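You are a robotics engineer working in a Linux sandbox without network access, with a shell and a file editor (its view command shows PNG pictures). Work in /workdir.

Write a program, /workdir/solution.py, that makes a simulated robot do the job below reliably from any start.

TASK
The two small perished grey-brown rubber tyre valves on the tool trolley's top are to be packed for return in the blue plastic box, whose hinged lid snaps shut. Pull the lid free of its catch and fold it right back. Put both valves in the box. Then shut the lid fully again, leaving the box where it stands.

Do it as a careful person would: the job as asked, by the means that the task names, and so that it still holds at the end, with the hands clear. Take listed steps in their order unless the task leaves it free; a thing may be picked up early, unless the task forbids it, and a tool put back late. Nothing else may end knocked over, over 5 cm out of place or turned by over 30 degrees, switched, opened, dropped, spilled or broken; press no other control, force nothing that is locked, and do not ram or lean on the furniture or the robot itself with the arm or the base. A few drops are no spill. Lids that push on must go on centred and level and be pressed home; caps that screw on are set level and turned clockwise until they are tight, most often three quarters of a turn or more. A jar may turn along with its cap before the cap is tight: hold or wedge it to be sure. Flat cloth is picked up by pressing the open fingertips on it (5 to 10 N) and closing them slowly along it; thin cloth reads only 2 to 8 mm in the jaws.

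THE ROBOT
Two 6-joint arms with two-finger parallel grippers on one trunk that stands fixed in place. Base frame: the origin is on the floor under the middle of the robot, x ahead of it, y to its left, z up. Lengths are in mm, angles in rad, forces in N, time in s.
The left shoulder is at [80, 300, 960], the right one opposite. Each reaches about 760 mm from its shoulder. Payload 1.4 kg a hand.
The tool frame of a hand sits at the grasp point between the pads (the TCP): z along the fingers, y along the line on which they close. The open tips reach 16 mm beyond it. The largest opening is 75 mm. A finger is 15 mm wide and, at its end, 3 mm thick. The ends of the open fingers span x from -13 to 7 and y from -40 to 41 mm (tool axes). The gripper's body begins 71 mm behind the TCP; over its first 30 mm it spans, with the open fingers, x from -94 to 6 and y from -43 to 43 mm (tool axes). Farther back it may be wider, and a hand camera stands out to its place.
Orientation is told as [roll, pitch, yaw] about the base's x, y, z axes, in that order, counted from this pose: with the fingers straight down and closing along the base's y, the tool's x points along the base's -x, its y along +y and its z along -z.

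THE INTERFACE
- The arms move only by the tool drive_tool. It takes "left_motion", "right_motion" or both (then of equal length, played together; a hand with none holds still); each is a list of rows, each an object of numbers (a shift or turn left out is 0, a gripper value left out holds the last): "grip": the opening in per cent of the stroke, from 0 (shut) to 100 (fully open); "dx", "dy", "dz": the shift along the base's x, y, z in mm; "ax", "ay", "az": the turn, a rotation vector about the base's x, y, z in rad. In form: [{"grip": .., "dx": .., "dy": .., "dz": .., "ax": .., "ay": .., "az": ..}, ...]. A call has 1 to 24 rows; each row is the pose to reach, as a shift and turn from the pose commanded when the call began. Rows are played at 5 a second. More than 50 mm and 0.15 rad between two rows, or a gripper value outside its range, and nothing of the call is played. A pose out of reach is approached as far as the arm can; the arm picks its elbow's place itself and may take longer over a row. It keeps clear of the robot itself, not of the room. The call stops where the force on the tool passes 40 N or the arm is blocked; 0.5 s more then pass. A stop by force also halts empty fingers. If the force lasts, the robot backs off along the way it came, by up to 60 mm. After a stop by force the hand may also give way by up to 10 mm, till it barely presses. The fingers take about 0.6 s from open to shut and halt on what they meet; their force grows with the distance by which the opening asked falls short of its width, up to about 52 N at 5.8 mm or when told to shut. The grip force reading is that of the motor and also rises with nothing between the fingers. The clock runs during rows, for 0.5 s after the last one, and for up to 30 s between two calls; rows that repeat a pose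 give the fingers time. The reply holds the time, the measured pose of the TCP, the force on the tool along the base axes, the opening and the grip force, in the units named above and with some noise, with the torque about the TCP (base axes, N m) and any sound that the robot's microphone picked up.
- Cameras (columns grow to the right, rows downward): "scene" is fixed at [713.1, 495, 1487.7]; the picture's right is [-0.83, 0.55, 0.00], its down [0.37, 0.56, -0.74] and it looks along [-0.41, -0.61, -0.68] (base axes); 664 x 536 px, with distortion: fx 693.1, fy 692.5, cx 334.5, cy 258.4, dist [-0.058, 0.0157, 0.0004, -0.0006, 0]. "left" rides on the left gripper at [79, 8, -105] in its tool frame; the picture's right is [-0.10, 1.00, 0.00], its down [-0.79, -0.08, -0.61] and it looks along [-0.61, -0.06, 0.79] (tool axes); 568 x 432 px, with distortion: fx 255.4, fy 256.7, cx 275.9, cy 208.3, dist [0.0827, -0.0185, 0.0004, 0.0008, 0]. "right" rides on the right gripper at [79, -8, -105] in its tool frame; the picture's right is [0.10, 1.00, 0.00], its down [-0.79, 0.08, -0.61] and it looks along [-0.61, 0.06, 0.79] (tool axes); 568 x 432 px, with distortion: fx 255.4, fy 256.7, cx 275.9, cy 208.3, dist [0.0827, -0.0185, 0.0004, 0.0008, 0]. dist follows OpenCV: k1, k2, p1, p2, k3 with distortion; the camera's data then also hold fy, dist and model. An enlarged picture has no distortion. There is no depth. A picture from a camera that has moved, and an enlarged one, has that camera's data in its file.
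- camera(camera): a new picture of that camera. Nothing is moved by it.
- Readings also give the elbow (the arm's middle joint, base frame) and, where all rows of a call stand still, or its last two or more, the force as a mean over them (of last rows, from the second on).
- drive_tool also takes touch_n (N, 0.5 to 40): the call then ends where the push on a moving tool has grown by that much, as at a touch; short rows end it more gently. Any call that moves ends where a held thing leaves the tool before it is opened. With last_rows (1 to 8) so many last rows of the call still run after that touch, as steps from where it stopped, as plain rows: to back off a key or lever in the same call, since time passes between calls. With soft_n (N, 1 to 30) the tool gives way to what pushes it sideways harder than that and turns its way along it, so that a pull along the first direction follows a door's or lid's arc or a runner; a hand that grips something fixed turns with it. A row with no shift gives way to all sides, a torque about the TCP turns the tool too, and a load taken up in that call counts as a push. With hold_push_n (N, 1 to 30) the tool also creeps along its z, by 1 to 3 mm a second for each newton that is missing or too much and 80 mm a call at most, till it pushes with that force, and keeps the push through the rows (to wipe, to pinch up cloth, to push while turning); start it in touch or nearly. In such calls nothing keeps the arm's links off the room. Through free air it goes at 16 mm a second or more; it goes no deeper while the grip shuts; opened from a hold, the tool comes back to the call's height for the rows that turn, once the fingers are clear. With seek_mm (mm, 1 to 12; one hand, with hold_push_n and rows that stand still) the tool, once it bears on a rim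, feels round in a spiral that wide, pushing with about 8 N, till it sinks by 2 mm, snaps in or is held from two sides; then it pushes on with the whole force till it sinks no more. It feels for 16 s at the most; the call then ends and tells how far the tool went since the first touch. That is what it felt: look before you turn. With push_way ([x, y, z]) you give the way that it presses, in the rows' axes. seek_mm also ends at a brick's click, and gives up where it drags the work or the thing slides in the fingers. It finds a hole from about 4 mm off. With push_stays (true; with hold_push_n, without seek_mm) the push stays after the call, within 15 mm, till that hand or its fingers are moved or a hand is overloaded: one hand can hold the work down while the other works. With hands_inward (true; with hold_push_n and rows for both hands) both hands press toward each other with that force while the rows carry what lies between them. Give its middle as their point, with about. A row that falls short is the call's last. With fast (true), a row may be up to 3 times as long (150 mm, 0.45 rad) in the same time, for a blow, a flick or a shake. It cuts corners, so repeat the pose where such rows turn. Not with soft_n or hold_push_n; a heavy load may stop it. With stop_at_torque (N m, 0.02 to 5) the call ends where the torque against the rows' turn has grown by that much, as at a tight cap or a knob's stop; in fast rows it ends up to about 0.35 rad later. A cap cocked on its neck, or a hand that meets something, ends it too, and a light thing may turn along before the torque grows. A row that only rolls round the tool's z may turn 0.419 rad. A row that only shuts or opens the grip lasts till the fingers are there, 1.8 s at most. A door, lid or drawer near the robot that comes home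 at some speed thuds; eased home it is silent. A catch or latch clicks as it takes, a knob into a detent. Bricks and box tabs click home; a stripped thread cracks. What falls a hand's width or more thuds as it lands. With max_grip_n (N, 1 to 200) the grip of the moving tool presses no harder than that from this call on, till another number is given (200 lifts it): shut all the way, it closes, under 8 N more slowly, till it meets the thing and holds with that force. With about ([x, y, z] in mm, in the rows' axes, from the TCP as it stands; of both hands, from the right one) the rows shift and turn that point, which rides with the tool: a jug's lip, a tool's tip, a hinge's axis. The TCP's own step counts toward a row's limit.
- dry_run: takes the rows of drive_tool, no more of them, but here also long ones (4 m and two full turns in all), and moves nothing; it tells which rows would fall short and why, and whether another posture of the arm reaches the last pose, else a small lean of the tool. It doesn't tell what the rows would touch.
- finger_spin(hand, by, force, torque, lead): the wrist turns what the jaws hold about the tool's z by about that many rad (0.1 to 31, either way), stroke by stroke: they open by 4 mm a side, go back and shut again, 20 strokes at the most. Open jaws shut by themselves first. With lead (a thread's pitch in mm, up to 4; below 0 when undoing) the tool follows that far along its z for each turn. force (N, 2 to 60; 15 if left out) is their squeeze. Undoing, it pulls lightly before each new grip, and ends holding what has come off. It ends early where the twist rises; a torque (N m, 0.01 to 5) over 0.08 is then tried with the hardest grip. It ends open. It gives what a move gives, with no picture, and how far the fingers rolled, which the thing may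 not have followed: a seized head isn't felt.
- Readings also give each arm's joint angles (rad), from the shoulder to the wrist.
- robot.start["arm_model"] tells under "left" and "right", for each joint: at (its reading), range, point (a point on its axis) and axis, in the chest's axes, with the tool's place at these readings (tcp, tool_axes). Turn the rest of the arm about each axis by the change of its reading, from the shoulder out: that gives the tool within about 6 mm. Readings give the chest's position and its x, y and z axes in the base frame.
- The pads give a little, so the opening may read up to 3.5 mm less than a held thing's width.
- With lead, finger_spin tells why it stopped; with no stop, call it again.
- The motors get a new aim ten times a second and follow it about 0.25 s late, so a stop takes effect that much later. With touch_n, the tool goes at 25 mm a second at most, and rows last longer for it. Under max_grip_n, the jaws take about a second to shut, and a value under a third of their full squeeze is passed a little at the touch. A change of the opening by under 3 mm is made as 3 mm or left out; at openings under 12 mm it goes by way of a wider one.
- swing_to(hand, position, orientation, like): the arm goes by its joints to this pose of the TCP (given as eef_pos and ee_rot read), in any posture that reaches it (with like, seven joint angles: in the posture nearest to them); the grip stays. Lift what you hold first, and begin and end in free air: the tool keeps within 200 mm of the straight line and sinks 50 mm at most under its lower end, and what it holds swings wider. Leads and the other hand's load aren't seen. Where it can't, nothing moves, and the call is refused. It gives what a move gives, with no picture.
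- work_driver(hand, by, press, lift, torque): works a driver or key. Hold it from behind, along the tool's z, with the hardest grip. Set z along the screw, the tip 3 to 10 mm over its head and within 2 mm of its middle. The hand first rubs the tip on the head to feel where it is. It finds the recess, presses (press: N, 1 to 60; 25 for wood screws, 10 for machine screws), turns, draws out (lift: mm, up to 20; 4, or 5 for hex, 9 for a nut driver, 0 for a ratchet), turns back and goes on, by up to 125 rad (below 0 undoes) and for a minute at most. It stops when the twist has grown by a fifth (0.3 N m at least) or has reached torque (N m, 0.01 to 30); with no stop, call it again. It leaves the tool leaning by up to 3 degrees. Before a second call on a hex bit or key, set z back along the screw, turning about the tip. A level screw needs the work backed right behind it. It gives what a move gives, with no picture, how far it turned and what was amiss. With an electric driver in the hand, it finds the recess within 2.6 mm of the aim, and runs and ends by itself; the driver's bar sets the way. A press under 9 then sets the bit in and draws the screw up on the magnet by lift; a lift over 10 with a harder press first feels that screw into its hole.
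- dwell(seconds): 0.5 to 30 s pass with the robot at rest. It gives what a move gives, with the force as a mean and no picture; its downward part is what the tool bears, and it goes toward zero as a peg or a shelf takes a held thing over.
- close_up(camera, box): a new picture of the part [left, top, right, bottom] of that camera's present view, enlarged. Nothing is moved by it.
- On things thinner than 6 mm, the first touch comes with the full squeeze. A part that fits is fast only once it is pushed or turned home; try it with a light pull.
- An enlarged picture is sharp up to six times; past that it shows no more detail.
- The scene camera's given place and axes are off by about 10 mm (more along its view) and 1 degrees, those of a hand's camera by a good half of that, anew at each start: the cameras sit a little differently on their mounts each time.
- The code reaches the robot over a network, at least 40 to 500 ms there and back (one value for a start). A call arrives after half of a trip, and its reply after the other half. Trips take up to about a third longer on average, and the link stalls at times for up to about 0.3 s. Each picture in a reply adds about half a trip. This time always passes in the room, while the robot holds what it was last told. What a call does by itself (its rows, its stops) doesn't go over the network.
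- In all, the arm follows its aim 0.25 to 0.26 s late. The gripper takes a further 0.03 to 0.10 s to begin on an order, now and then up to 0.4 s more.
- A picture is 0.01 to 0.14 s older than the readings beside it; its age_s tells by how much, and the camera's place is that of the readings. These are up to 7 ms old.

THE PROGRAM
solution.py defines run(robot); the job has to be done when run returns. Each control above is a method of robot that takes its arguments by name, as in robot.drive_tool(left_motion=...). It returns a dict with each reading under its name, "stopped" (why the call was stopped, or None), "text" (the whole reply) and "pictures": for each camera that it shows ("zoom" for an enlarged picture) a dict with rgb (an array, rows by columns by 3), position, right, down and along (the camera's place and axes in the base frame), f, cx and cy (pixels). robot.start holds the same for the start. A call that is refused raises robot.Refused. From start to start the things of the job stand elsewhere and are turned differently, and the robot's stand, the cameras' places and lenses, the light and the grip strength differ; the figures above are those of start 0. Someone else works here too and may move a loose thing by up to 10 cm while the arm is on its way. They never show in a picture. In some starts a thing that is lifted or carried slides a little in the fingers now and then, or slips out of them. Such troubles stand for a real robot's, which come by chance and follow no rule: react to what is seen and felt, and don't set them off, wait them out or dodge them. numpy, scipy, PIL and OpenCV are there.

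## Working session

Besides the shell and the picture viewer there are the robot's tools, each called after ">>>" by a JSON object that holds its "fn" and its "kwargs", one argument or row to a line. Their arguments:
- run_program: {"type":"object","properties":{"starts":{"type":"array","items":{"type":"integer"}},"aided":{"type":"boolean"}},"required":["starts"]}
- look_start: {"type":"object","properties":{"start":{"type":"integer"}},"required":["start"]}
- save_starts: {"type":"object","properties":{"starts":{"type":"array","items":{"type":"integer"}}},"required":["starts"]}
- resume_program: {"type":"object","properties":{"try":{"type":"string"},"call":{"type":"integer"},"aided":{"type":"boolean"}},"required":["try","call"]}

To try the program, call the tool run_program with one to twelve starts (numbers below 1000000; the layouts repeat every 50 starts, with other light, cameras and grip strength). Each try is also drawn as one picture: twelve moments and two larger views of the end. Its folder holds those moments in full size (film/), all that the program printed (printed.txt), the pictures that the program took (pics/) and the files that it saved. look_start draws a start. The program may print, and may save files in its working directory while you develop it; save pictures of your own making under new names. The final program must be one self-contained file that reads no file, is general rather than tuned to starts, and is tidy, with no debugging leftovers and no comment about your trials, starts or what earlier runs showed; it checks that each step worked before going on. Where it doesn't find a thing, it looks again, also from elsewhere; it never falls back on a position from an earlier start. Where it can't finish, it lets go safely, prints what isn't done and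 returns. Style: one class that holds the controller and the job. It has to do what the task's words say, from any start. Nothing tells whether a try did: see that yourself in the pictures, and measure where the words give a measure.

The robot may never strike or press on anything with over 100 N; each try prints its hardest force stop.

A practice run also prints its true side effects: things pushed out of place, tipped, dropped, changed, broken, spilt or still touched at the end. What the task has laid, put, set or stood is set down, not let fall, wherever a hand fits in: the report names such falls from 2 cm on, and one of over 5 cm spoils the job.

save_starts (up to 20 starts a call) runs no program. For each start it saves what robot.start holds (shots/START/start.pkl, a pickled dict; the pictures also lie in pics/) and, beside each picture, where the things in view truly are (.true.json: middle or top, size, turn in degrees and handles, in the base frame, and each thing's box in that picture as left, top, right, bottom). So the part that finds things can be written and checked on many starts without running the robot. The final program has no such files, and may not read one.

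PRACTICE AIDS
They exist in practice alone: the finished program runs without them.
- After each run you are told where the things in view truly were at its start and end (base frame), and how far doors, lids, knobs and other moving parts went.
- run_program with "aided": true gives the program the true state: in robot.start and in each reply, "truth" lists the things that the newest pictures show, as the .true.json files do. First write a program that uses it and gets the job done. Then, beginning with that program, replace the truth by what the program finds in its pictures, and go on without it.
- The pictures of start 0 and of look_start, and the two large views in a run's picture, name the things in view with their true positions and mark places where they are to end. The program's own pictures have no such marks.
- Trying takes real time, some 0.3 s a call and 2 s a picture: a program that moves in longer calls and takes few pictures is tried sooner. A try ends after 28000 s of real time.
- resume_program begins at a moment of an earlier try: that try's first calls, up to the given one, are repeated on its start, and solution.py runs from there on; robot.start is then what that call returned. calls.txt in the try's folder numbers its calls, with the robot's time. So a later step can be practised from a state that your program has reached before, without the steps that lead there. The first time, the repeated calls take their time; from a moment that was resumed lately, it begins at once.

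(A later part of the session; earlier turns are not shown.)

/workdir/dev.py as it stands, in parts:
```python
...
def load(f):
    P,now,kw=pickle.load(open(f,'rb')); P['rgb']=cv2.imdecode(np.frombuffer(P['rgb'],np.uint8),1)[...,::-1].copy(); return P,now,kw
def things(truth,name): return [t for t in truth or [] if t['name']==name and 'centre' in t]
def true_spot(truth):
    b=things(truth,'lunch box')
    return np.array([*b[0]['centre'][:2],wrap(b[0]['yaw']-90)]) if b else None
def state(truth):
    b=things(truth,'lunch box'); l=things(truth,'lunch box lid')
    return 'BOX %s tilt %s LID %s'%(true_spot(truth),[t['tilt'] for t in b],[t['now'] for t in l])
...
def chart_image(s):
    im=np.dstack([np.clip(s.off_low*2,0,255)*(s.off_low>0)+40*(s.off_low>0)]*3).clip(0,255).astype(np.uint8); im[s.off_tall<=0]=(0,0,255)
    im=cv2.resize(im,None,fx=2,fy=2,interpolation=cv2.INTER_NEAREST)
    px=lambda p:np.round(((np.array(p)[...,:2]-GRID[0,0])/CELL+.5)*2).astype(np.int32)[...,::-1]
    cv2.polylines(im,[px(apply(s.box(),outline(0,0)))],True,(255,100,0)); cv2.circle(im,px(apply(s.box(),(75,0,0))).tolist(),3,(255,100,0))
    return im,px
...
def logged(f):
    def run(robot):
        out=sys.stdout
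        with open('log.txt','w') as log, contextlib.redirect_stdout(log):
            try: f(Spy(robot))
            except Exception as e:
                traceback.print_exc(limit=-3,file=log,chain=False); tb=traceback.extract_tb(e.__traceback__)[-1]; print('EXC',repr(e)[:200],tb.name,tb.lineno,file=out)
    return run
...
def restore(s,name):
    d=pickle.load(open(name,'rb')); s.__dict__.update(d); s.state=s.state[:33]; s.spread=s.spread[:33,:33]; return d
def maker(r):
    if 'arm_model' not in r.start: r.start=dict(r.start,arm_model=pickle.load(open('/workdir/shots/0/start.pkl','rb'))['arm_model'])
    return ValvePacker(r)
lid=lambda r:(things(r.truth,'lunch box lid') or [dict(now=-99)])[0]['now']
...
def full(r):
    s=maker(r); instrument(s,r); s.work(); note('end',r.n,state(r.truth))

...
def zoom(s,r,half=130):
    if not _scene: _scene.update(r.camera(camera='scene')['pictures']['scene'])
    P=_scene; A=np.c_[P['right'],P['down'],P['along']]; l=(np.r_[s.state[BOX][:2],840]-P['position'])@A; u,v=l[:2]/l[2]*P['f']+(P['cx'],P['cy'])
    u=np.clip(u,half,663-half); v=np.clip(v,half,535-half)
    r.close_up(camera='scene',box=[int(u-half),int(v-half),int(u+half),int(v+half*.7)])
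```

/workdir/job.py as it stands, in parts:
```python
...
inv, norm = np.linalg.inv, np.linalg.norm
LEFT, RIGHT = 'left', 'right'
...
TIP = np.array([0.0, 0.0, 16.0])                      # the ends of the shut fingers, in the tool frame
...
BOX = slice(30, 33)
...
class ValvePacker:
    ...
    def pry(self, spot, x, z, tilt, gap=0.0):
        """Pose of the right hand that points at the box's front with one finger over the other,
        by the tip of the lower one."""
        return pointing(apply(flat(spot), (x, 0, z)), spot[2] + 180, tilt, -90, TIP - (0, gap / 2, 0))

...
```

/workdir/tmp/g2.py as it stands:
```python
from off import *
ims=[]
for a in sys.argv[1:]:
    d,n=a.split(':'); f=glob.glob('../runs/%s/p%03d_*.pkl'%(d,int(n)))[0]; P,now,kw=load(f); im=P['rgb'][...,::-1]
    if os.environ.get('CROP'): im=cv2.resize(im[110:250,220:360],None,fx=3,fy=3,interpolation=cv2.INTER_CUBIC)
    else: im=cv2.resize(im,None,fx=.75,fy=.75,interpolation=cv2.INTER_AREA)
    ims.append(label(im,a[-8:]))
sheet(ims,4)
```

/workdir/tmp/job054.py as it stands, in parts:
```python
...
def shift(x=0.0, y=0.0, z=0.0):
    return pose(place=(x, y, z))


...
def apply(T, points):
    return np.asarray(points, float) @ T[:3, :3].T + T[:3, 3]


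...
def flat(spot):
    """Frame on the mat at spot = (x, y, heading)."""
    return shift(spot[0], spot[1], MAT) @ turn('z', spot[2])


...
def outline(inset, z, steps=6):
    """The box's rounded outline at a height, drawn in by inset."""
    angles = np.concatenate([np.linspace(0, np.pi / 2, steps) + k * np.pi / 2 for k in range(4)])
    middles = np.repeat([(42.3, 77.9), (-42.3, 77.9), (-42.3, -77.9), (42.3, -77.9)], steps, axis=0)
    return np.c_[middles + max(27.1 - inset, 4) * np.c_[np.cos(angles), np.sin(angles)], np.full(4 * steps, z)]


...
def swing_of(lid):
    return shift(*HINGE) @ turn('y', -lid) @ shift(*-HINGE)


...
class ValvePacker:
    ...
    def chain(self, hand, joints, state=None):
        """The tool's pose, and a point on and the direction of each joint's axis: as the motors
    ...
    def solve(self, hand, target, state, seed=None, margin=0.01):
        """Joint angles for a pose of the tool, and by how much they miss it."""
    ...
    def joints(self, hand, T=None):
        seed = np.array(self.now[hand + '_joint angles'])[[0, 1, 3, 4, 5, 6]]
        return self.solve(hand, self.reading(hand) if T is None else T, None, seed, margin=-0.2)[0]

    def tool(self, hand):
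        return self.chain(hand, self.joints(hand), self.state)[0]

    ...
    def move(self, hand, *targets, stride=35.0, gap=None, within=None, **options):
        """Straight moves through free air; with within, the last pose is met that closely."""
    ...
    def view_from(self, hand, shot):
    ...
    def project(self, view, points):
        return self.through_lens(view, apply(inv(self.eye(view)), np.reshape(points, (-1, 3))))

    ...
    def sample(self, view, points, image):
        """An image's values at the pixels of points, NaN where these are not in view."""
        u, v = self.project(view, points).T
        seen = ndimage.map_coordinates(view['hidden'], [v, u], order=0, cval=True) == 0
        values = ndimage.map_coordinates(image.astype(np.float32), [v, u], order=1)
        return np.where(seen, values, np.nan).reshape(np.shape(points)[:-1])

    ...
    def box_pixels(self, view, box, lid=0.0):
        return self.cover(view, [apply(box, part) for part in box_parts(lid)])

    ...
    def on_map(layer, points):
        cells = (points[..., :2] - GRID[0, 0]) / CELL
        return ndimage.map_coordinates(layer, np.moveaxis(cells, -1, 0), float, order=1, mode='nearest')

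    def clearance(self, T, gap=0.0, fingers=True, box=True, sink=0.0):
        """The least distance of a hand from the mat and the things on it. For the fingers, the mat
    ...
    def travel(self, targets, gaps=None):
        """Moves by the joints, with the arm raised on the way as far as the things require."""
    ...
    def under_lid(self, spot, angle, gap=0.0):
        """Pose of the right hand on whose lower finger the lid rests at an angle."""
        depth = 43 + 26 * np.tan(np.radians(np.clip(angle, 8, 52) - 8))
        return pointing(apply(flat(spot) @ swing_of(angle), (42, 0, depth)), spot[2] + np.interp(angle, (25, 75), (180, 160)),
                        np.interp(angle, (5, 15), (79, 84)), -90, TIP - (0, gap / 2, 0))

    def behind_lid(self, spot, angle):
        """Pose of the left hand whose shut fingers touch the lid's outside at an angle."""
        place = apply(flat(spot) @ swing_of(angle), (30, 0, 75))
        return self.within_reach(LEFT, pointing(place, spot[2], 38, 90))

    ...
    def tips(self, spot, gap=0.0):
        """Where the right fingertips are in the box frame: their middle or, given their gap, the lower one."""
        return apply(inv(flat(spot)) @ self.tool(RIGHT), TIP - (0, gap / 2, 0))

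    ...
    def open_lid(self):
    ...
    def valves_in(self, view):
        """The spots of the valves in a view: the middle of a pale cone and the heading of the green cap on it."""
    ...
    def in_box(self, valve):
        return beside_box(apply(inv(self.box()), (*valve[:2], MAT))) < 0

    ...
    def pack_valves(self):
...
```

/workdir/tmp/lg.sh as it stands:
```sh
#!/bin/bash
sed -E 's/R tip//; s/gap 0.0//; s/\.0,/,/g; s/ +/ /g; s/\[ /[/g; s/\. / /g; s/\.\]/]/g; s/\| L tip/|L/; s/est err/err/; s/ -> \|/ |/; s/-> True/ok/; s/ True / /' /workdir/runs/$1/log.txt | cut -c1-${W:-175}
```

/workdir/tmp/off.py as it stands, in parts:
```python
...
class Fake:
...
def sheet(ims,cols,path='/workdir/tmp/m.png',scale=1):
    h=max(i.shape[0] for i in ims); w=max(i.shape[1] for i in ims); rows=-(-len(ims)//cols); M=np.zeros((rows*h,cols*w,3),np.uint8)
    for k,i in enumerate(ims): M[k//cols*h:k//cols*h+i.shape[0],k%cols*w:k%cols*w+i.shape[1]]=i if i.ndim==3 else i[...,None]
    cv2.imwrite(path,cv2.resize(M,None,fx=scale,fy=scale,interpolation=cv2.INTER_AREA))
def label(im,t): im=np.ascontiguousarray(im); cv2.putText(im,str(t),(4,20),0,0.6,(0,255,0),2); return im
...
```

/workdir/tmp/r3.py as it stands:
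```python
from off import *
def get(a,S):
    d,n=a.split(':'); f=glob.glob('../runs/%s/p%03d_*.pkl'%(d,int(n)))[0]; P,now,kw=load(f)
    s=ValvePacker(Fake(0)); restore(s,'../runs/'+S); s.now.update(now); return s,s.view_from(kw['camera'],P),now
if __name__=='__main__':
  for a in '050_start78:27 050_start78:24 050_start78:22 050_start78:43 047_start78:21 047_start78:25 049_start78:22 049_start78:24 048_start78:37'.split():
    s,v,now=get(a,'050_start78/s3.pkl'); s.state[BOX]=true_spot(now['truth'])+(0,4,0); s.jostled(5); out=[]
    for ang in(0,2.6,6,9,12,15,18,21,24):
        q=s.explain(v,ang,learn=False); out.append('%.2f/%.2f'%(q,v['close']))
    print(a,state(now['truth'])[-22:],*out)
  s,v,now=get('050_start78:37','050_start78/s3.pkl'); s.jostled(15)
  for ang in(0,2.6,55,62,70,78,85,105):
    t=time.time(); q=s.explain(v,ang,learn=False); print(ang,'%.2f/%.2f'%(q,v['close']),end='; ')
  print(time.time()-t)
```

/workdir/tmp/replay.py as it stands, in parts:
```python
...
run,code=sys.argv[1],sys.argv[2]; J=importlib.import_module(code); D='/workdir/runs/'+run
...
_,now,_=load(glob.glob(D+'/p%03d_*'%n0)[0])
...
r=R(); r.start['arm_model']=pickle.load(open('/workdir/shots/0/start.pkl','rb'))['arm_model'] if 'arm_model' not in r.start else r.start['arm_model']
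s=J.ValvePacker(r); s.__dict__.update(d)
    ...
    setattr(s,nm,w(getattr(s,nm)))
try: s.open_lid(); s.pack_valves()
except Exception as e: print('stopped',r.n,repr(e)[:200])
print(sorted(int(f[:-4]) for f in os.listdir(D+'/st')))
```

```bash
cd /workdir/tmp && ./lg.sh 056_start52 | tail -8; python g2.py $(ls ../runs/056_start52/p0*.pkl | sed -E 's/.*p0*([0-9]+)_.*/056_start52:\1/' | sed '3d')
```

```text
9 6 tip [52.5 2.4 50.1] rel [64 -1.7 50.1] F [-4.2, -8.4, 0.9] BOX [508 179 -118] tilt [0] LID [2.3]
13 peg tip [45.4 -0.5 52.6] rel [65.3 -2.1 52.6] F [-4.1, -4.2, 1.1] BOX [511 187 -119] tilt [0] LID [3.1]
14 22.900000000000002 tip [32.9 1.5 84.4] rel [60.1 -0.6 84.4] F [0.1, -2.2, -3.0] BOX [515 193 -119] tilt [0] LID [15.8]
16 40.10000000000001 tip [5.9 -0.7 134.2] rel [35.7 -1.2 134.2] F [-1.6, -0.7, -4.4] BOX [515 196 -119] tilt [0] LID [38.5]
18 57.30000000000001 tip [-31.8 -0.7 162 ] rel [1.5 -1.1 162 ] F [-3.7, -5.1, 1.8] BOX [517 199 -120] tilt [0] LID [57.9]
20 74.50000000000001 tip [-63.1 -1.4 154.7] rel [-29.7 -2 154.7] F [-7.3, -8.8, 2.1] BOX [517 199 -120] tilt [0] LID [56.6]
22 87.4 tip [-90 0.5 157.8] rel [-56.6 -0.3 157.8] F [-5, -7.1, 1.1] BOX [517 199 -120] tilt [0] LID [69.4]
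24 back tip [-36.5 0.2 151 ] rel [-3.1 -0.2 151 ] F [5.6, 5.6, -3.3] BOX [517 199 -120] tilt [0] LID [69.4]
```

View /workdir/tmp/m.png

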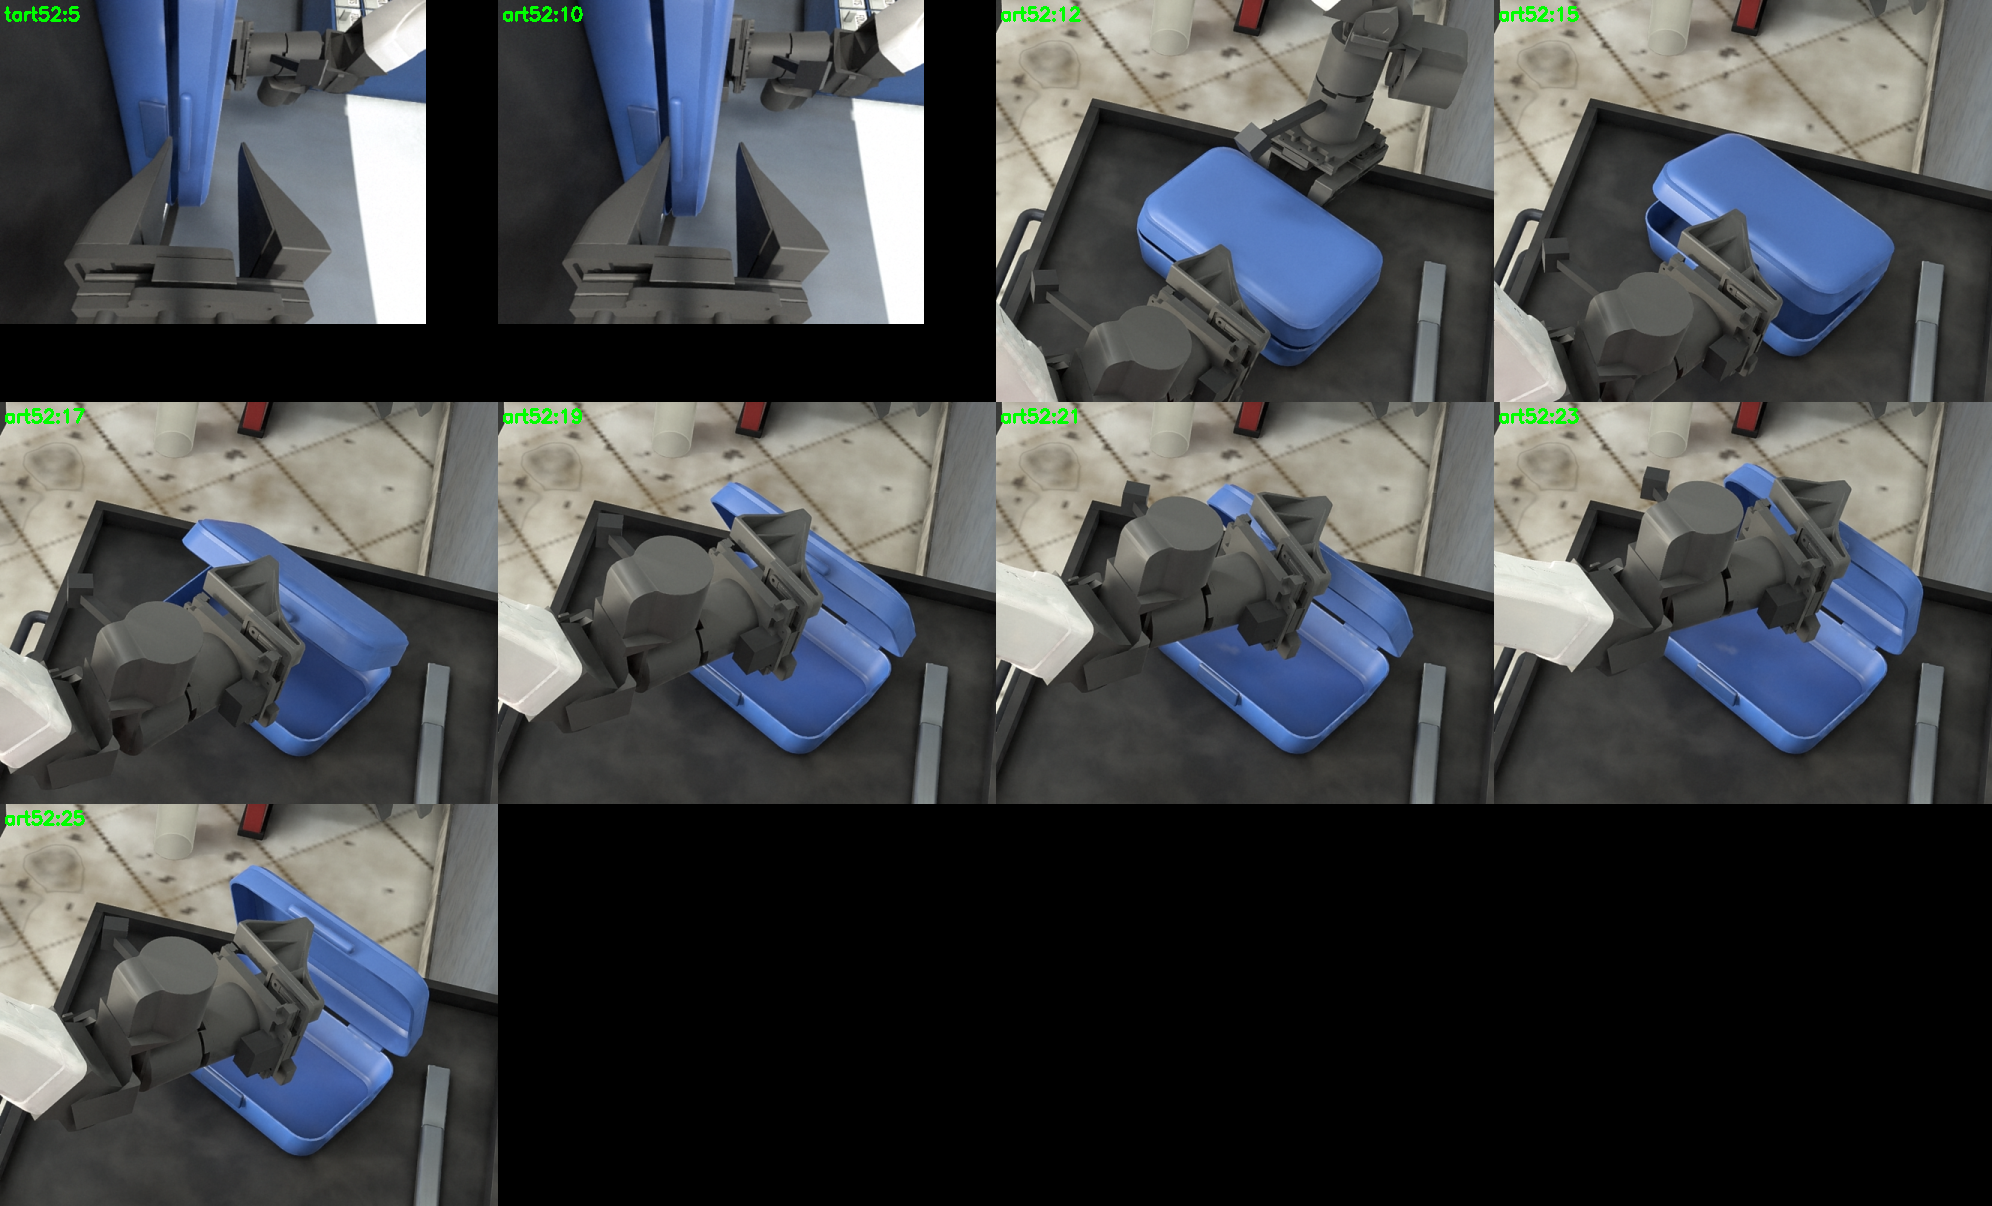

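```bash
cd /workdir/tmp && cat > rp2.py <<'E'
import sys,re
src=open('replay.py').read()
src=src.replace("try: s.open_lid()","""
f0=s.slip_under
def su():
    spot=s.state[J.BOX].copy(); p=s.press; m=s.move
    def mv(*a,**k):
        o=m(*a,**k); s._at=s.tips(spot,50); return o
    def pr(*a,**k):
        o=p(*a,**k); print(run[-2:],r.n,'from',s._at.round(1),'to',s.tips(spot,50).round(1),s.now['right_wrist_force']); return o
    s.press,s.move=pr,mv; o=f0(); s.press,s.move=p,m; return o
s.slip_under=su
try: s.open_lid()""").replace("; s.pack_valves()","").replace("print(sorted","(sorted")
exec(src)
E
for k in 52 55 61 59; do python rp2.py 054_start$k job054 & done; wait
```

```text
55 74 from [76.9 -0.2 48.1] to [43.6 -0.  50. ] [-0.2, -0.2, -2.8]
59 76 from [77.7  0.6 48.5] to [56.3  4.9 51.5] [-9.0, -12.7, 4.1]
59 80 from [76.9 -0.3 45.8] to [43.6  0.4 50.1] [-2.1, -2.1, -0.9]
61 74 from [73.4 -3.3 48.5] to [49.8  9.  52.9] [-1.5, -6.7, -2.0]
61 111 from [73.6 -0.5 47.7] to [38.1 -1.2 49.7] [-0.9, -1.4, -2.8]
52 74 from [77.5  0.  49. ] to [51.5  3.1 50. ] [-5.7, -8.3, 1.9]
52 100 from [77.2  0.5 48.9] to [50.6  2.2 50.6] [-0.8, -6.4, -1.8]
52 128 from [76.9  0.9 49. ] to [50.1  3.  51.2] [0.5, -6.0, 0.0]
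```

```bash
cd /workdir && cat > solution.py <<'E'
import sys; sys.path.insert(0,'/workdir')
from dev import *
def t(r):
    s=maker(r); restore(s,'/workdir/runs/054_start55/s_packing.pkl'); spot=s.state[BOX].copy()
    def show(w):
        B=inv(flat(true_spot(r.truth))); L=apply(B@s.tool(LEFT),TIP); print(r.n,w,'L',L,'lidframe',apply(inv(swing_of(lid(r))),L),'R',apply(B@s.tool(RIGHT),TIP),state(r.truth))
    s.travel({LEFT: shift(z=70) @ s.behind_lid(spot, 118), RIGHT: s.pry(spot, 80, 150, 80)}, {LEFT: 0, RIGHT: 0}); show('hover'); zoom(s,r)
    s.move(RIGHT, s.under_lid(spot, 52)); show('right')
    for A in ((118,),(111,),(104,),(97,),(90,),(84,78),(73,68),(64,60,57)):
        s.move(LEFT, *[s.behind_lid(spot, angle) for angle in A],stride=20); show(A)
        if A[0] in(118,97,84,64): zoom(s,r)
run=logged(t)
E
```

```text
(no output)
```

>>> {"fn": "resume_program", "kwargs": {
  "try": "054_start55",
  "call": 127,
  "aided": true
}}

```text
start 55: the program ran to its end; ended at 244 s after 16 calls; force stops 0; side effects: lunch box was pushed out of place; lunch box lid is still touched; picture: runs/057_start55/film.png
truly, at the start (base frame, mm): lunch box lid middle [540.0, 117.0, 837.0], turned to -0.0 degrees (shut 0.0, open 105.0); perished snap-in valve middle [573.0, -100.0, 779.0], turned -133.0 degrees; perished snap-in valve middle [573.0, -149.0, 779.0], turned -172.0 degrees; leak finder bottle middle [570.0, -245.0, 865.0], turned -110.0 degrees; lunch box middle [543.0, 117.0, 791.0], turned -87.0 degrees; sockets drawer middle [538.0, 45.0, 676.0], slid to 0.0 (shut 0.0, open 349.0); paste brush middle [693.0, -73.0, 778.0], turned -98.0 degrees; spanners drawer middle [538.0, 45.0, 601.0], slid to 0.0 (shut 0.0, open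 349.0)
truly, at the end (base frame, mm): lunch box lid middle [600.0, 193.0, 880.0], turned to 105.0 degrees (shut 0.0, open 105.0); perished snap-in valve middle [542.0, 86.0, 783.0], turned -14.0 degrees; lunch box top [560.0, 88.0, 774.0], turned -21.0 degrees; perished snap-in valve middle [625.0, 94.0, 781.0], turned 119.0 degrees; lunch box middle [560.0, 88.0, 792.0], turned -21.0 degrees; sockets drawer middle [538.0, 45.0, 676.0], slid to 0.0 (shut 0.0, open 349.0); paste brush middle [693.0, -73.0, 778.0], turned -98.0 degrees; long tyre lever middle [790.0, 45.0, 777.0], turned -88.0 degrees; spanners drawer middle [538.0, 45.0, 601.0], slid to 0.0 (shut 0.0, open 349.0); leak finder bottle middle [570.0, -245.0, 865.0], turned -110.0 degrees; fitting trolley middle [623.0, 45.0, 395.0], turned -90.0 degrees
truly, parts that move: lunch box lid turns from 0 (shut) to 105 (open) degrees: -0 at the start, -0 to 105 on the way, 105 at the end; sockets drawer slides from 0 (shut) to 349 (open) mm: 0 at the start, 0 to 0 on the way, 0 at the end; spanners drawer slides from 0 (shut) to 349 (open) mm: 0 at the start, 0 to 0 on the way, 0 at the end; valves drawer slides from 0 (shut) to 349 (open) mm: 0 at the start, 0 to 0 on the way, 0 at the end; air tools drawer slides from 0 (shut) to 349 (open) mm: 0 at the start, 0 to 0 on the way, 0 at the end
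```

```bash
cd /workdir/tmp && cat > sh.sh <<'E'
#!/bin/bash
# sheet of the zoom pictures of a run
python - "$@" <<'P'
import sys
from off import *
d=sys.argv[1]; ims=[]
for f in sorted(glob.glob('../runs/%s/p*.pkl'%d)):
    P,now,kw=load(f)
    if 'box' in kw: ims.append(label(cv2.resize(P['rgb'][...,::-1],(400,340),interpolation=cv2.INTER_AREA),f[-10:-6]))
sheet(ims[:int(sys.argv[2]) if len(sys.argv)>2 else 12],3)
P
E
chmod +x sh.sh; ./lg.sh 057_start55; ./sh.sh 057_start55
```

```text
1 hover L [-102.3 -64 117.9] lidframe [8.5 -64 55.1] R [94.3 -1.1 150.4] BOX [564 99 -110] tilt [20] LID [105.0]
4 right L [-102.6 -64 117.9] lidframe [8.6 -64 55.4] R [-6.5 1.1 149.9] BOX [564 99 -110] tilt [20] LID [105.0]
5 (118,) L [-123.6 -1.7 112.7] lidframe [9 -1.7 77 ] R [-1.2 0.1 150.1] BOX [566 104 -111] tilt [27] LID [105.0]
7 (111,) L [-121.5 -1.4 126.2] lidframe [21.5 -1.4 71.5] R [-5.3 -0.3 150.1] BOX [565 100 -111] tilt [22] LID [105.0]
8 (104,) L [-112 -0.6 134.3] lidframe [26.8 -0.6 60.2] R [-7.5 -0.2 150.1] BOX [564 98 -111] tilt [19] LID [105.0]
9 (97,) L [-103.4 -1.5 139 ] lidframe [29.1 -1.5 50.7] R [-9.8 -0 150.1] BOX [563 96 -111] tilt [15] LID [105.0]
11 (90,) L [-93.9 0.8 150.8] lidframe [38.1 0.8 38.5] R [-13.7 -0.1 150.2] BOX [562 92 -111] tilt [9] LID [105.0]
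12 (84, 78) L [-74 -0.9 154.4] lidframe [36.4 -0.9 18.4] R [-16 -0.2 150.1] BOX [561 90 -111] tilt [4] LID [105.0]
14 (73, 68) L [-60 0.7 157.4] lidframe [35.7 0.7 4.1] R [-18.3 -0.1 150.1] BOX [560 88 -111] tilt [0] LID [105.0]
15 (64, 60, 57) L [-38.3 -1.5 139.6] lidframe [12.9 -1.5 -12.3] R [-18.3 -0.1 150.1] BOX [560 88 -111] tilt [0] LID [105.0]
```

View /workdir/tmp/m.png

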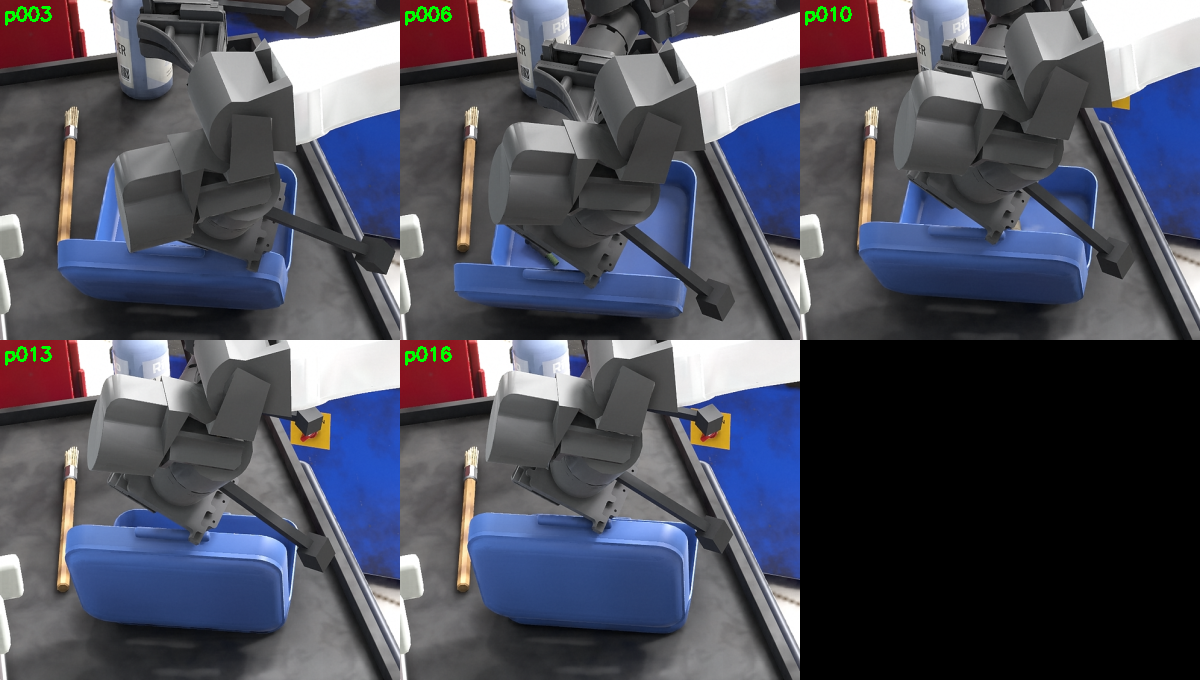

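```bash
cd /workdir/tmp && cat > i1.py <<'E'
from r3 import *
for run,n in(('054_start55',127),('054_start61',163)):
    s,v,now=get('%s:%d'%(run,n),run+'/s_packing.pkl'); spot=s.state[BOX]
    print(spot,s.arm[LEFT]['range'].round(2).tolist())
    for up in(0,35,70):
        T=shift(z=up)@s.behind_lid(spot,118); j,m=s.solve(LEFT,T,s.state,margin=.03); print(up,T[:3,3],j.round(2).tolist(),m,T[:3,2].round(2).tolist())
    print('now',s.joints(LEFT).round(2).tolist())
    T=shift(z=70)@s.behind_lid(spot,118)
    def follow(plans,gaps=None,**k):
        for j,_ in plans[LEFT]:
            P=s.chain(LEFT,j,s.state)[0]; print(apply(inv(s.box())@P,TIP),round(s.clearance(P)),end=' | ')
    s.follow=follow; s.travel({LEFT:T}); print()
E
python i1.py
```

```text
[559.2  85.3 249.3] [[-2.58, -1.54, 0.03, -1.54, 0.03, -2.06], [3.02, 2.06, 3.05, 1.54, 3.11, 2.06]]
0 [606.  232.  899.9] [-0.05, 0.99, 0.75, 0.97, 0.84, -0.54] 0.00697480038473098 [0.29, -0.65, -0.71]
35 [606.  232.  934.9] [-0.05, 1.03, 0.63, 1.15, 0.84, -0.54] 33.319238918364086 [0.29, -0.65, -0.71]
70 [606.  232.  969.9] [-0.05, 1.07, 0.63, 1.37, 0.85, -0.54] 120.79621363377042 [0.29, -0.65, -0.71]
now [0.43, 0.72, 0.85, 1.27, 1.58, -1.04]
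[-31.7 -55.3 214.2] 75 | [-31.9 -57.7 241.4] 81 | [-41.1 -56.9 227.6] 69 | [-50.2 -56.5 215.1] 54 | [-59.3 -56.4 203.9] 40 | [-68.4 -56.5 194.2] 28 | [-77.7 -56.8 185.9] 17 | [-87.4 -57.1 179.2] 7 | [-97.6 -57.4 173.9] -1 | [-108.4  -57.9  170. ] -8 | [-120.2  -58.5  167.6] -12 | [-119.4  -60.3  140.6] -14 | [-118.   -63.6  113.8] -8 | 
[527.7  62.  255.3] [[-2.58, -1.54, 0.03, -1.54, 0.03, -2.06], [3.02, 2.06, 3.05, 1.54, 3.11, 2.06]]
0 [561.9 213.6 900.3] [-0.05, 1.02, 0.73, 1.18, 0.8, -0.35] 0.00800657759961561 [0.17, -0.66, -0.73]
35 [561.9 213.6 935.3] [-0.05, 1.06, 0.63, 1.36, 0.8, -0.35] 40.98989699849375 [0.17, -0.66, -0.73]
70 [561.9 213.6 970.3] [-0.05, 1.09, 0.63, 1.51, 0.8, -0.35] 107.2778933658145 [0.17, -0.66, -0.73]
now [0.5, 0.6, 1.13, 1.15, 1.55, -1.01]
[-30.1 -53.8 211.8] 76 | [-31.  -57.1 248.3] 84 | [-32.6 -63.4 284.5] 92 | [-40.8 -60.7 274.1] 81 | [-49.  -58.5 264.6] 71 | [-57.2 -56.9 255.9] 61 | [-65.5 -55.6 248.3] 54 | [-73.8 -54.6 241.6] 49 | [-82.3 -53.9 236. ] 46 | [-91.  -53.2 231.5] 44 | [-100.   -52.6  228.2] 42 | [-109.4  -52.   225.9] 42 | [-119.4  -51.4  224.7] 43 | [-130.2  -50.7  224.6] 46 | [-130.6  -49.3  188.9] 12 | [-130.2  -50.6  153.3] -6 | [-128.9  -54.9  117.9] 2 | 
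```

```bash
cd /workdir/tmp && cat > i2.py <<'E'
from r3 import *
def drives(run):
    D={}
    with open('../runs/%s/drives.pkl'%run,'rb') as f:
        try:
            while 1: n,kw,r=pickle.load(f); D[n]=(kw,r)
        except EOFError: return D
if __name__=='__main__':
  for run,ns,bottle in(('054_start61',(48,50,52,53,56,60,63,67,69,102,104,106,109,171),(570,-245)),('054_start55',(53,55,56,60,66,69,73),(570,-245)),('054_start52',(229,237,240),(470,-295))):
    s=ValvePacker(Fake(0)); restore(s,'../runs/'+run+'/s_opening.pkl'); D=drives(run)
    for n in ns:
        if n not in D: continue
        s.now.update(D[n][1]); T,P,A=s.chain(RIGHT,s.joints(RIGHT),s.state)
        seg=np.linspace(P[2],P[3],50); seg=seg[seg[:,2]<1010]
        print(run[-2:],n,'j4',P[3].round(),'j5',P[4].round(),'j6',P[5].round(),'d',[round(norm(p[:2]-bottle)-36) for p in P[3:]],round(norm(seg[:,:2]-bottle,axis=1).min()-36) if len(seg) else '',[l[10:48] for l in D[n][1]['text'].split('\n') if 'leant' in l])
  a=s.arm[RIGHT]; print(a['points'].round(),a['axes'].round(2).tolist(),a['tool'][:3,3]); print(apply(inv(a['tool']),a['points']).round())
E
python i2.py
```

```text
61 48 j4 [ 463. -216.  988.] j5 [ 540. -202.  956.] j6 [ 519. -178.  913.] d [74, 17, 48] 74 []
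61 50 j4 [ 453. -211.  922.] j5 [ 535. -194.  916.] j6 [ 525. -166.  872.] d [85, 26, 55] 85 ['wrist leant on something, up to 4 N']
61 52 j4 [ 459. -196.  906.] j5 [ 540. -176.  894.] j6 [ 526. -150.  849.] d [85, 39, 68] 85 ['forearm leant on something, up to 6 N']
61 53 j4 [ 460. -196.  908.] j5 [ 541. -176.  895.] j6 [ 528. -150.  851.] d [84, 39, 68] 84 []
61 56 j4 [ 467. -180.  913.] j5 [ 547. -158.  905.] j6 [ 536. -132.  861.] d [86, 54, 82] 86 []
61 60 j4 [ 452. -184.  850.] j5 [ 525. -164.  887.] j6 [ 534. -130.  847.] d [97, 57, 84] 97 []
61 63 j4 [ 455. -176.  851.] j5 [ 526. -155.  889.] j6 [ 536. -121.  849.] d [98, 64, 92] 98 []
61 67 j4 [ 457. -192.  910.] j5 [ 538. -171.  903.] j6 [ 528. -145.  859.] d [89, 44, 73] 89 []
61 69 j4 [ 455. -195.  901.] j5 [ 536. -175.  911.] j6 [ 531. -145.  868.] d [90, 42, 71] 90 []
61 102 j4 [ 447. -215.  925.] j5 [ 529. -198.  915.] j6 [ 516. -170.  872.] d [91, 27, 56] 91 ['forearm leant on something, up to 5 N']
61 104 j4 [ 449. -213.  921.] j5 [ 531. -196.  912.] j6 [ 519. -168.  869.] d [89, 27, 56] 89 ['forearm leant on something, up to 8 N']
61 106 j4 [ 439. -209.  894.] j5 [ 521. -191.  903.] j6 [ 515. -160.  859.] d [100, 38, 65] 100 ['forearm leant on something, up to 4 N']
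61 109 j4 [ 442. -202.  901.] j5 [ 523. -183.  912.] j6 [ 519. -153.  869.] d [99, 42, 69] 99 []
61 171 j4 [ 577. -320.  992.] j5 [ 613. -322.  917.] j6 [ 575. -288.  904.] d [40, 52, 7] 39 ['forearm leant on something, up to 30 N']
55 53 j4 [ 435. -210.  908.] j5 [ 517. -189.  906.] j6 [ 510. -163.  860.] d [103, 41, 66] 103 []
55 55 j4 [ 442. -192.  906.] j5 [ 523. -168.  902.] j6 [ 515. -142.  856.] d [102, 55, 80] 102 []
55 56 j4 [ 443. -191.  907.] j5 [ 524. -167.  903.] j6 [ 516. -142.  857.] d [101, 54, 80] 101 []
55 60 j4 [ 441. -181.  865.] j5 [ 517. -156.  890.] j6 [ 522. -126.  847.] d [108, 68, 93] 108 []
55 66 j4 [ 451. -156.  855.] j5 [ 515. -132.  903.] j6 [533. -97. 867.] d [112, 90, 116] 112 []
55 69 j4 [ 442. -192.  906.] j5 [ 522. -168.  906.] j6 [ 517. -142.  861.] d [103, 55, 80] 103 []
55 73 j4 [ 442. -186.  895.] j5 [ 520. -161.  913.] j6 [ 523. -132.  868.] d [105, 61, 87] 105 []
52 229 j4 [ 581. -287.  901.] j5 [ 573. -287.  818.] j6 [ 537. -252.  835.] d [75, 67, 43] -29 ['forearm leant on something, up to 19 N']
52 237 j4 [ 568. -309. 1068.] j5 [ 584. -309.  986.] j6 [ 542. -279.  977.] d [63, 79, 37]  []
52 240 j4 [ 580. -325. 1064.] j5 [ 607. -327.  985.] j6 [ 568. -291.  979.] d [78, 104, 62]  []
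[[  60. -300.  919.]
 [  80. -300.  960.]
 [ 199. -299. 1196.]
 [ 441. -298. 1125.]
 [ 481. -298. 1051.]
 [ 441. -298. 1015.]] [[0.0, 0.0, 1.0], [-0.01, 1.0, 0.0], [-0.01, 1.0, 0.0], [-0.01, 1.0, 0.0], [-1.0, -0.01, -0.0], [0.0, -0.01, -1.0]] [ 397.5 -299.6  884.3]
[[ 337.    3.  -36.]
 [ 317.    2.  -77.]
 [ 198.    0. -312.]
 [ -44.   -1. -240.]
 [ -84.   -0. -166.]
 [ -44.    0. -131.]]
```

```bash
cd /workdir/tmp && cat > i3.py <<'E'
from r3 import *
ims=[]
for run in '054_start52 054_start55 054_start59 054_start61 053_start57 053_start125'.split():
    s=ValvePacker(Fake(0)); restore(s,'../runs/'+run+'/s_the.pkl')
    t=None
    for f in sorted(glob.glob('../runs/%s/p0[0-3]*.pkl'%run)):
        b=things(load(f)[1]['truth'],'leak finder bottle'); t=b[0]['centre'] if b else t
    a=np.arange(8)*np.pi/4; ring=np.array(t[:2])+36*np.c_[np.cos(a),np.sin(a)]
    print(run,t,s.on_map(s.off_tall,ring))
    im,px=chart_image(s); cv2.circle(im,px(t).tolist(),int(36/5*2),(0,255,0)); ims.append(im)
sheet(ims,3)
E
python i3.py
```

```text
054_start52 [470.0, -295.0, 865.0] [-16.3   0.9  11.    8.7  -0.6 -12.  -30.  -35. ]
054_start55 [570.0, -245.0, 865.0] [-14.   -7.4  -3.6   1.    1.   -7.4 -27.1 -34.6]
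054_start59 [520.0, -245.0, 865.0] [  1.7  19.7  21.2  14.9   1.9 -14.5 -34.  -25.3]
054_start61 [570.0, -245.0, 865.0] [-20.1  -8.9   2.4   8.1   6.3  -4.  -23.2 -35. ]
053_start57 [520.0, -245.0, 865.0] [ -1.   14.   23.3  23.8  18.2   2.5 -18.  -18.2]
053_start125 [470.0, -245.0, 865.0] [  2.7  13.7  18.   13.7   8.4  -2.5 -22.  -17.5]
```

View /workdir/tmp/m.png

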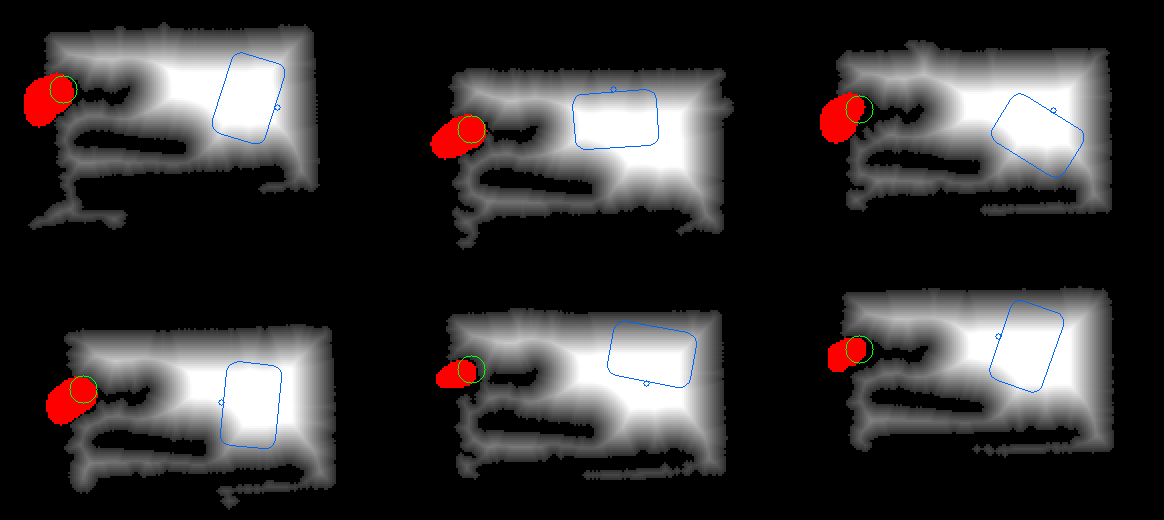

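```bash
cd /workdir/tmp && cat > i4.py <<'E'
from r3 import *
def bottle_of(run):
    t=None
    for f in sorted(glob.glob('../runs/%s/p0[0-3]*.pkl'%run)):
        b=things(load(f)[1]['truth'],'leak finder bottle'); t=b[0]['centre'] if b else t
    return np.array(t[:2])
def survey_views(run):
    s=ValvePacker(Fake(0)); d=restore(s,'../runs/'+run+'/s_the.pkl'); V=[]
    for f in sorted(glob.glob('../runs/%s/p*.pkl'%run)):
        n=int(os.path.basename(f)[1:4])
        if 7<n<d['call']-2:
            P,now,kw=load(f); s.now.update(now); V.append(s.view_from(kw['camera'],P)); V[-1]['n']=n
    s.views=V; return s
if __name__=='__main__':
  ims=[]
  for run in '054_start59 053_start57'.split():
    s=survey_views(run); t=bottle_of(run); a=np.arange(24)*np.pi/12
    ring=apply(s.box(), np.vstack([outline(-width, 0, 12) for width in (15, 30, 45, 60)]))
    for v in s.views:
        u=s.project(v,[(*t,800)])[0]
        if not(20<u[0]<548 and 20<u[1]<412) or v['hidden'][int(u[1]),int(u[0])]: continue
        im=v['rgb'][...,::-1].copy(); im=cv2.resize(im,None,fx=2,fy=2)
        for z in(770,900): cv2.polylines(im,[np.round(2*s.project(v,np.c_[t+36*np.c_[np.cos(a),np.sin(a)],np.full(24,z)])).astype(np.int32)],True,(0,255,0))
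        im=cv2.copyMakeBorder(im,150,150,150,150,0); x,y=(2*u).astype(int); ims.append(label(im[y:y+300,x:x+300],'%s %d %s'%(run[-2:],v['n'],v['hand'])))
  sheet(ims,5)
E
python i4.py
```

```text
(no output)
```

View /workdir/tmp/m.png

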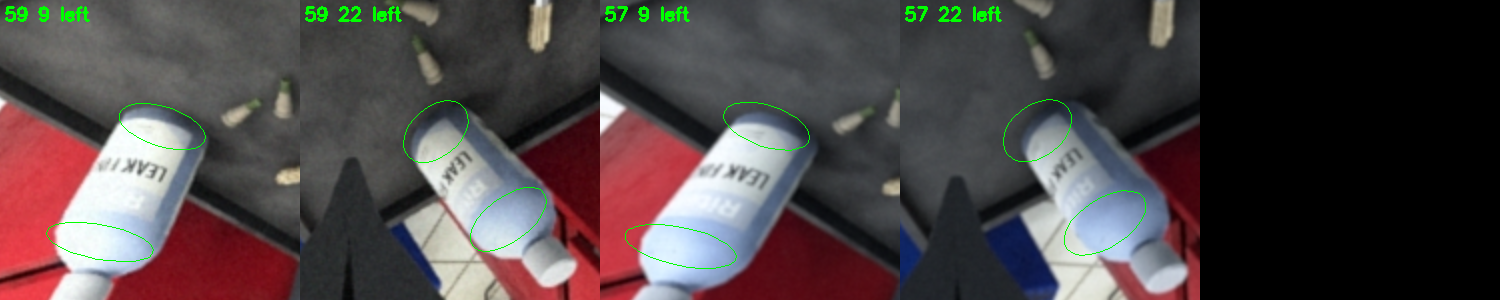

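```bash
cd /workdir/tmp && cat > i5.py <<'E'
from i4 import *
import re
def odd_of(s,view,mat):
    colour = np.log(cv2.GaussianBlur(view['rgb'].astype(np.float32), (0, 0), 1.0) + 12)
    blocked = view['hidden'] | (ndimage.distance_transform_edt(~s.box_pixels(view, s.box(), s.lid)) < 7)
    mat = mat[s.sample(view, mat, blocked) == 0]
    if len(mat)<10: return None
    u, v = s.project(view, mat).round().astype(int).T
    colour -= np.median(colour[v, u], axis=0); light = colour.mean(2)
    return blocked,ndimage.binary_closing((light > 0.55) | (norm(colour - light[..., None], axis=2) > 0.14),iterations=2)
ims=[]
for run in '054_start52 054_start55 054_start59 054_start61 053_start57 053_start125'.split():
    s=survey_views(run); t=bottle_of(run); a=np.arange(8)*np.pi/4; ring=t+36*np.c_[np.cos(a),np.sin(a)]
    n=int(re.search(r'\[(\d+)\] search_valves',open('../runs/%s/log.txt'%run).read()).group(1))
    P,now,kw=load(glob.glob('../runs/%s/p%03d_*'%(run,n))[0]); s.now.update(now); extra=s.view_from('right',P)
    mat=np.insert(GRID[s.off_low > 20], 2, MAT, axis=1)
    for V,nm in((s.views,'L'),(s.views+[extra],'LR')):
      for h in(25,):
        cells=np.dstack([GRID,np.full(GRID.shape[:2],MAT+h)]); seen=col=0
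        for v in V:
            o=odd_of(s,v,mat)
            if o is None: continue
            w=(s.sample(v,cells,o[0])==0)/norm(cells-s.eye(v)[:3,3],axis=2)**4; seen=seen+w; col=col+w*(s.sample(v,cells,o[1])>.5)
        c=(col>.65*seen)&s.top; cores=ndimage.distance_transform_edt(c)*CELL>21; s.off_tall=ndimage.distance_transform_edt(~cores)*CELL-24
        print(run[-3:],nm,h,s.on_map(s.off_tall,ring).round())
    im,px=chart_image(s); cv2.circle(im,px(t).tolist(),int(36/5*2),(0,255,0)); ims.append(im)
ims.append(cv2.resize(extra['rgb'][...,::-1],(340,260)))
sheet(ims,4)
E
python i5.py
```

```text
t52 L 25 [ -2.   2.  -5.  -8.  -2.  -3. -19. -24.]
t52 LR 25 [-13. -19. -24. -24. -24. -24. -24. -24.]
t55 L 25 [ -7.  -3. -13.  -8.   2.  -1. -14. -24.]
t55 LR 25 [-13.  -5.  -3.  -9.  -8.  -2.  -9. -24.]
t59 L 25 [ -1.  -1. -13.  -5.   2.  -5. -24. -19.]
t59 LR 25 [-12.  -5.  -3. -13. -13.  -3.  -9. -24.]
t61 L 25 [ -9.  -5. -18.  -5.   6.   2. -19. -24.]
t61 LR 25 [-19.  -9.  -7.  -9.  -3.   2.  -5. -24.]Traceback (most recent call last):
  File "/workdir/tmp/i5.py", line 24, in <module>
    c=(col>.65*seen)&s.top; cores=ndimage.distance_transform_edt(c)*CELL>21; s.off_tall=ndimage.distance_transform_edt(~cores)*CELL-24
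      ~~~~~~~~~~~~~~^~~~~~
TypeError: ufunc 'bitwise_and' not supported for the input types, and the inputs could not be safely coerced to any supported types according to the casting rule ''safe''
```

View /workdir/tmp/m.png

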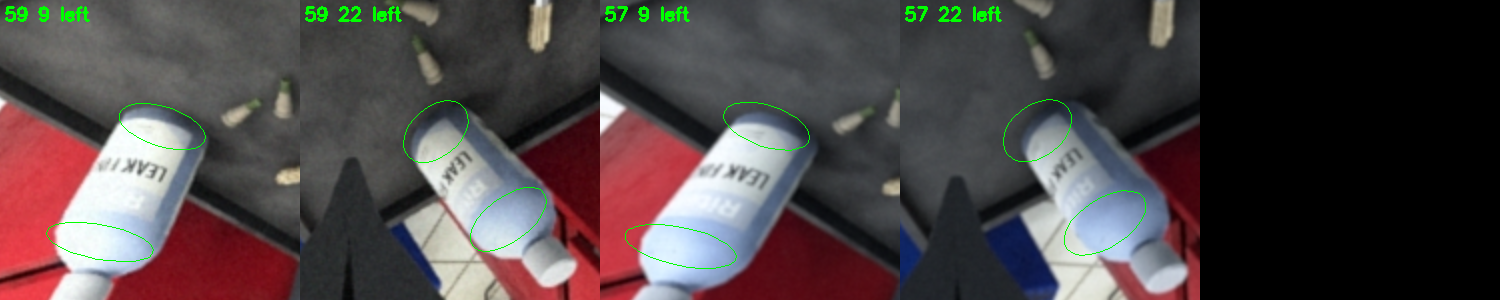

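```bash
cd /workdir/tmp && cat > v3.py <<'E'
from r3 import *
ims=[]
for run,ns,S in(('054_start52',(187,190,193,196,225),'s_packing'),('054_start59',(131,134,137,141,144),'s_packing'),('054_start55',(124,127),'s_packing'),('054_start61',(160,163),'s_packing')):
    for n in ns:
        if not glob.glob('../runs/%s/p%03d_*'%(run,n)): print('none',run,n); continue
        s,v,now=get('%s:%d'%(run,n),run+'/'+S+'.pkl'); V=s.valves_in(v)
        print(run[-2:],n,[(round(float(c),2),round(float(w),2),p.round().tolist()) for c,w,p in v['found'] if s.in_box(p)])
        u=s.project(v,apply(s.box(),(0,0,4)))[0].astype(int); im=cv2.copyMakeBorder(v['rgb'][...,::-1],90,90,90,90,0)[u[1]:u[1]+180,u[0]:u[0]+180]
        ims.append(label(cv2.resize(im,(300,300),interpolation=cv2.INTER_CUBIC),'%s:%d'%(run[-2:],n)))
sheet(ims,5)
E
python v3.py
```

```text
52 187 [(0.15, 0.05, [426.0, -75.0, -172.0])]
none 054_start52 190
none 054_start52 193
52 196 [(0.07, 0.07, [426.0, -74.0, -168.0])]
52 225 [(0.17, 0.04, [426.0, -76.0, -172.0])]
59 131 [(0.33, 0.08, [529.0, 163.0, -136.0]), (0.08, -0.09, [591.0, 116.0, -12.0])]
59 134 [(0.24, 0.11, [526.0, 159.0, -132.0]), (0.01, -0.29, [585.0, 115.0, -36.0])]
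59 137 [(0.35, 0.14, [529.0, 168.0, -128.0]), (0.01, 0.02, [591.0, 117.0, 20.0])]
none 054_start59 141
59 144 [(0.07, 0.04, [587.0, 119.0, 24.0]), (0.32, 0.15, [528.0, 169.0, -124.0])]
55 124 [(0.44, 0.06, [544.0, 89.0, -112.0])]
55 127 [(0.16, 0.06, [626.0, 78.0, 116.0]), (0.26, 0.07, [544.0, 87.0, -108.0])]
61 160 [(0.41, 0.08, [519.0, 69.0, 176.0])]
61 163 [(0.31, 0.14, [516.0, 66.0, 168.0]), (0.47, 0.13, [587.0, 60.0, -120.0])]
```

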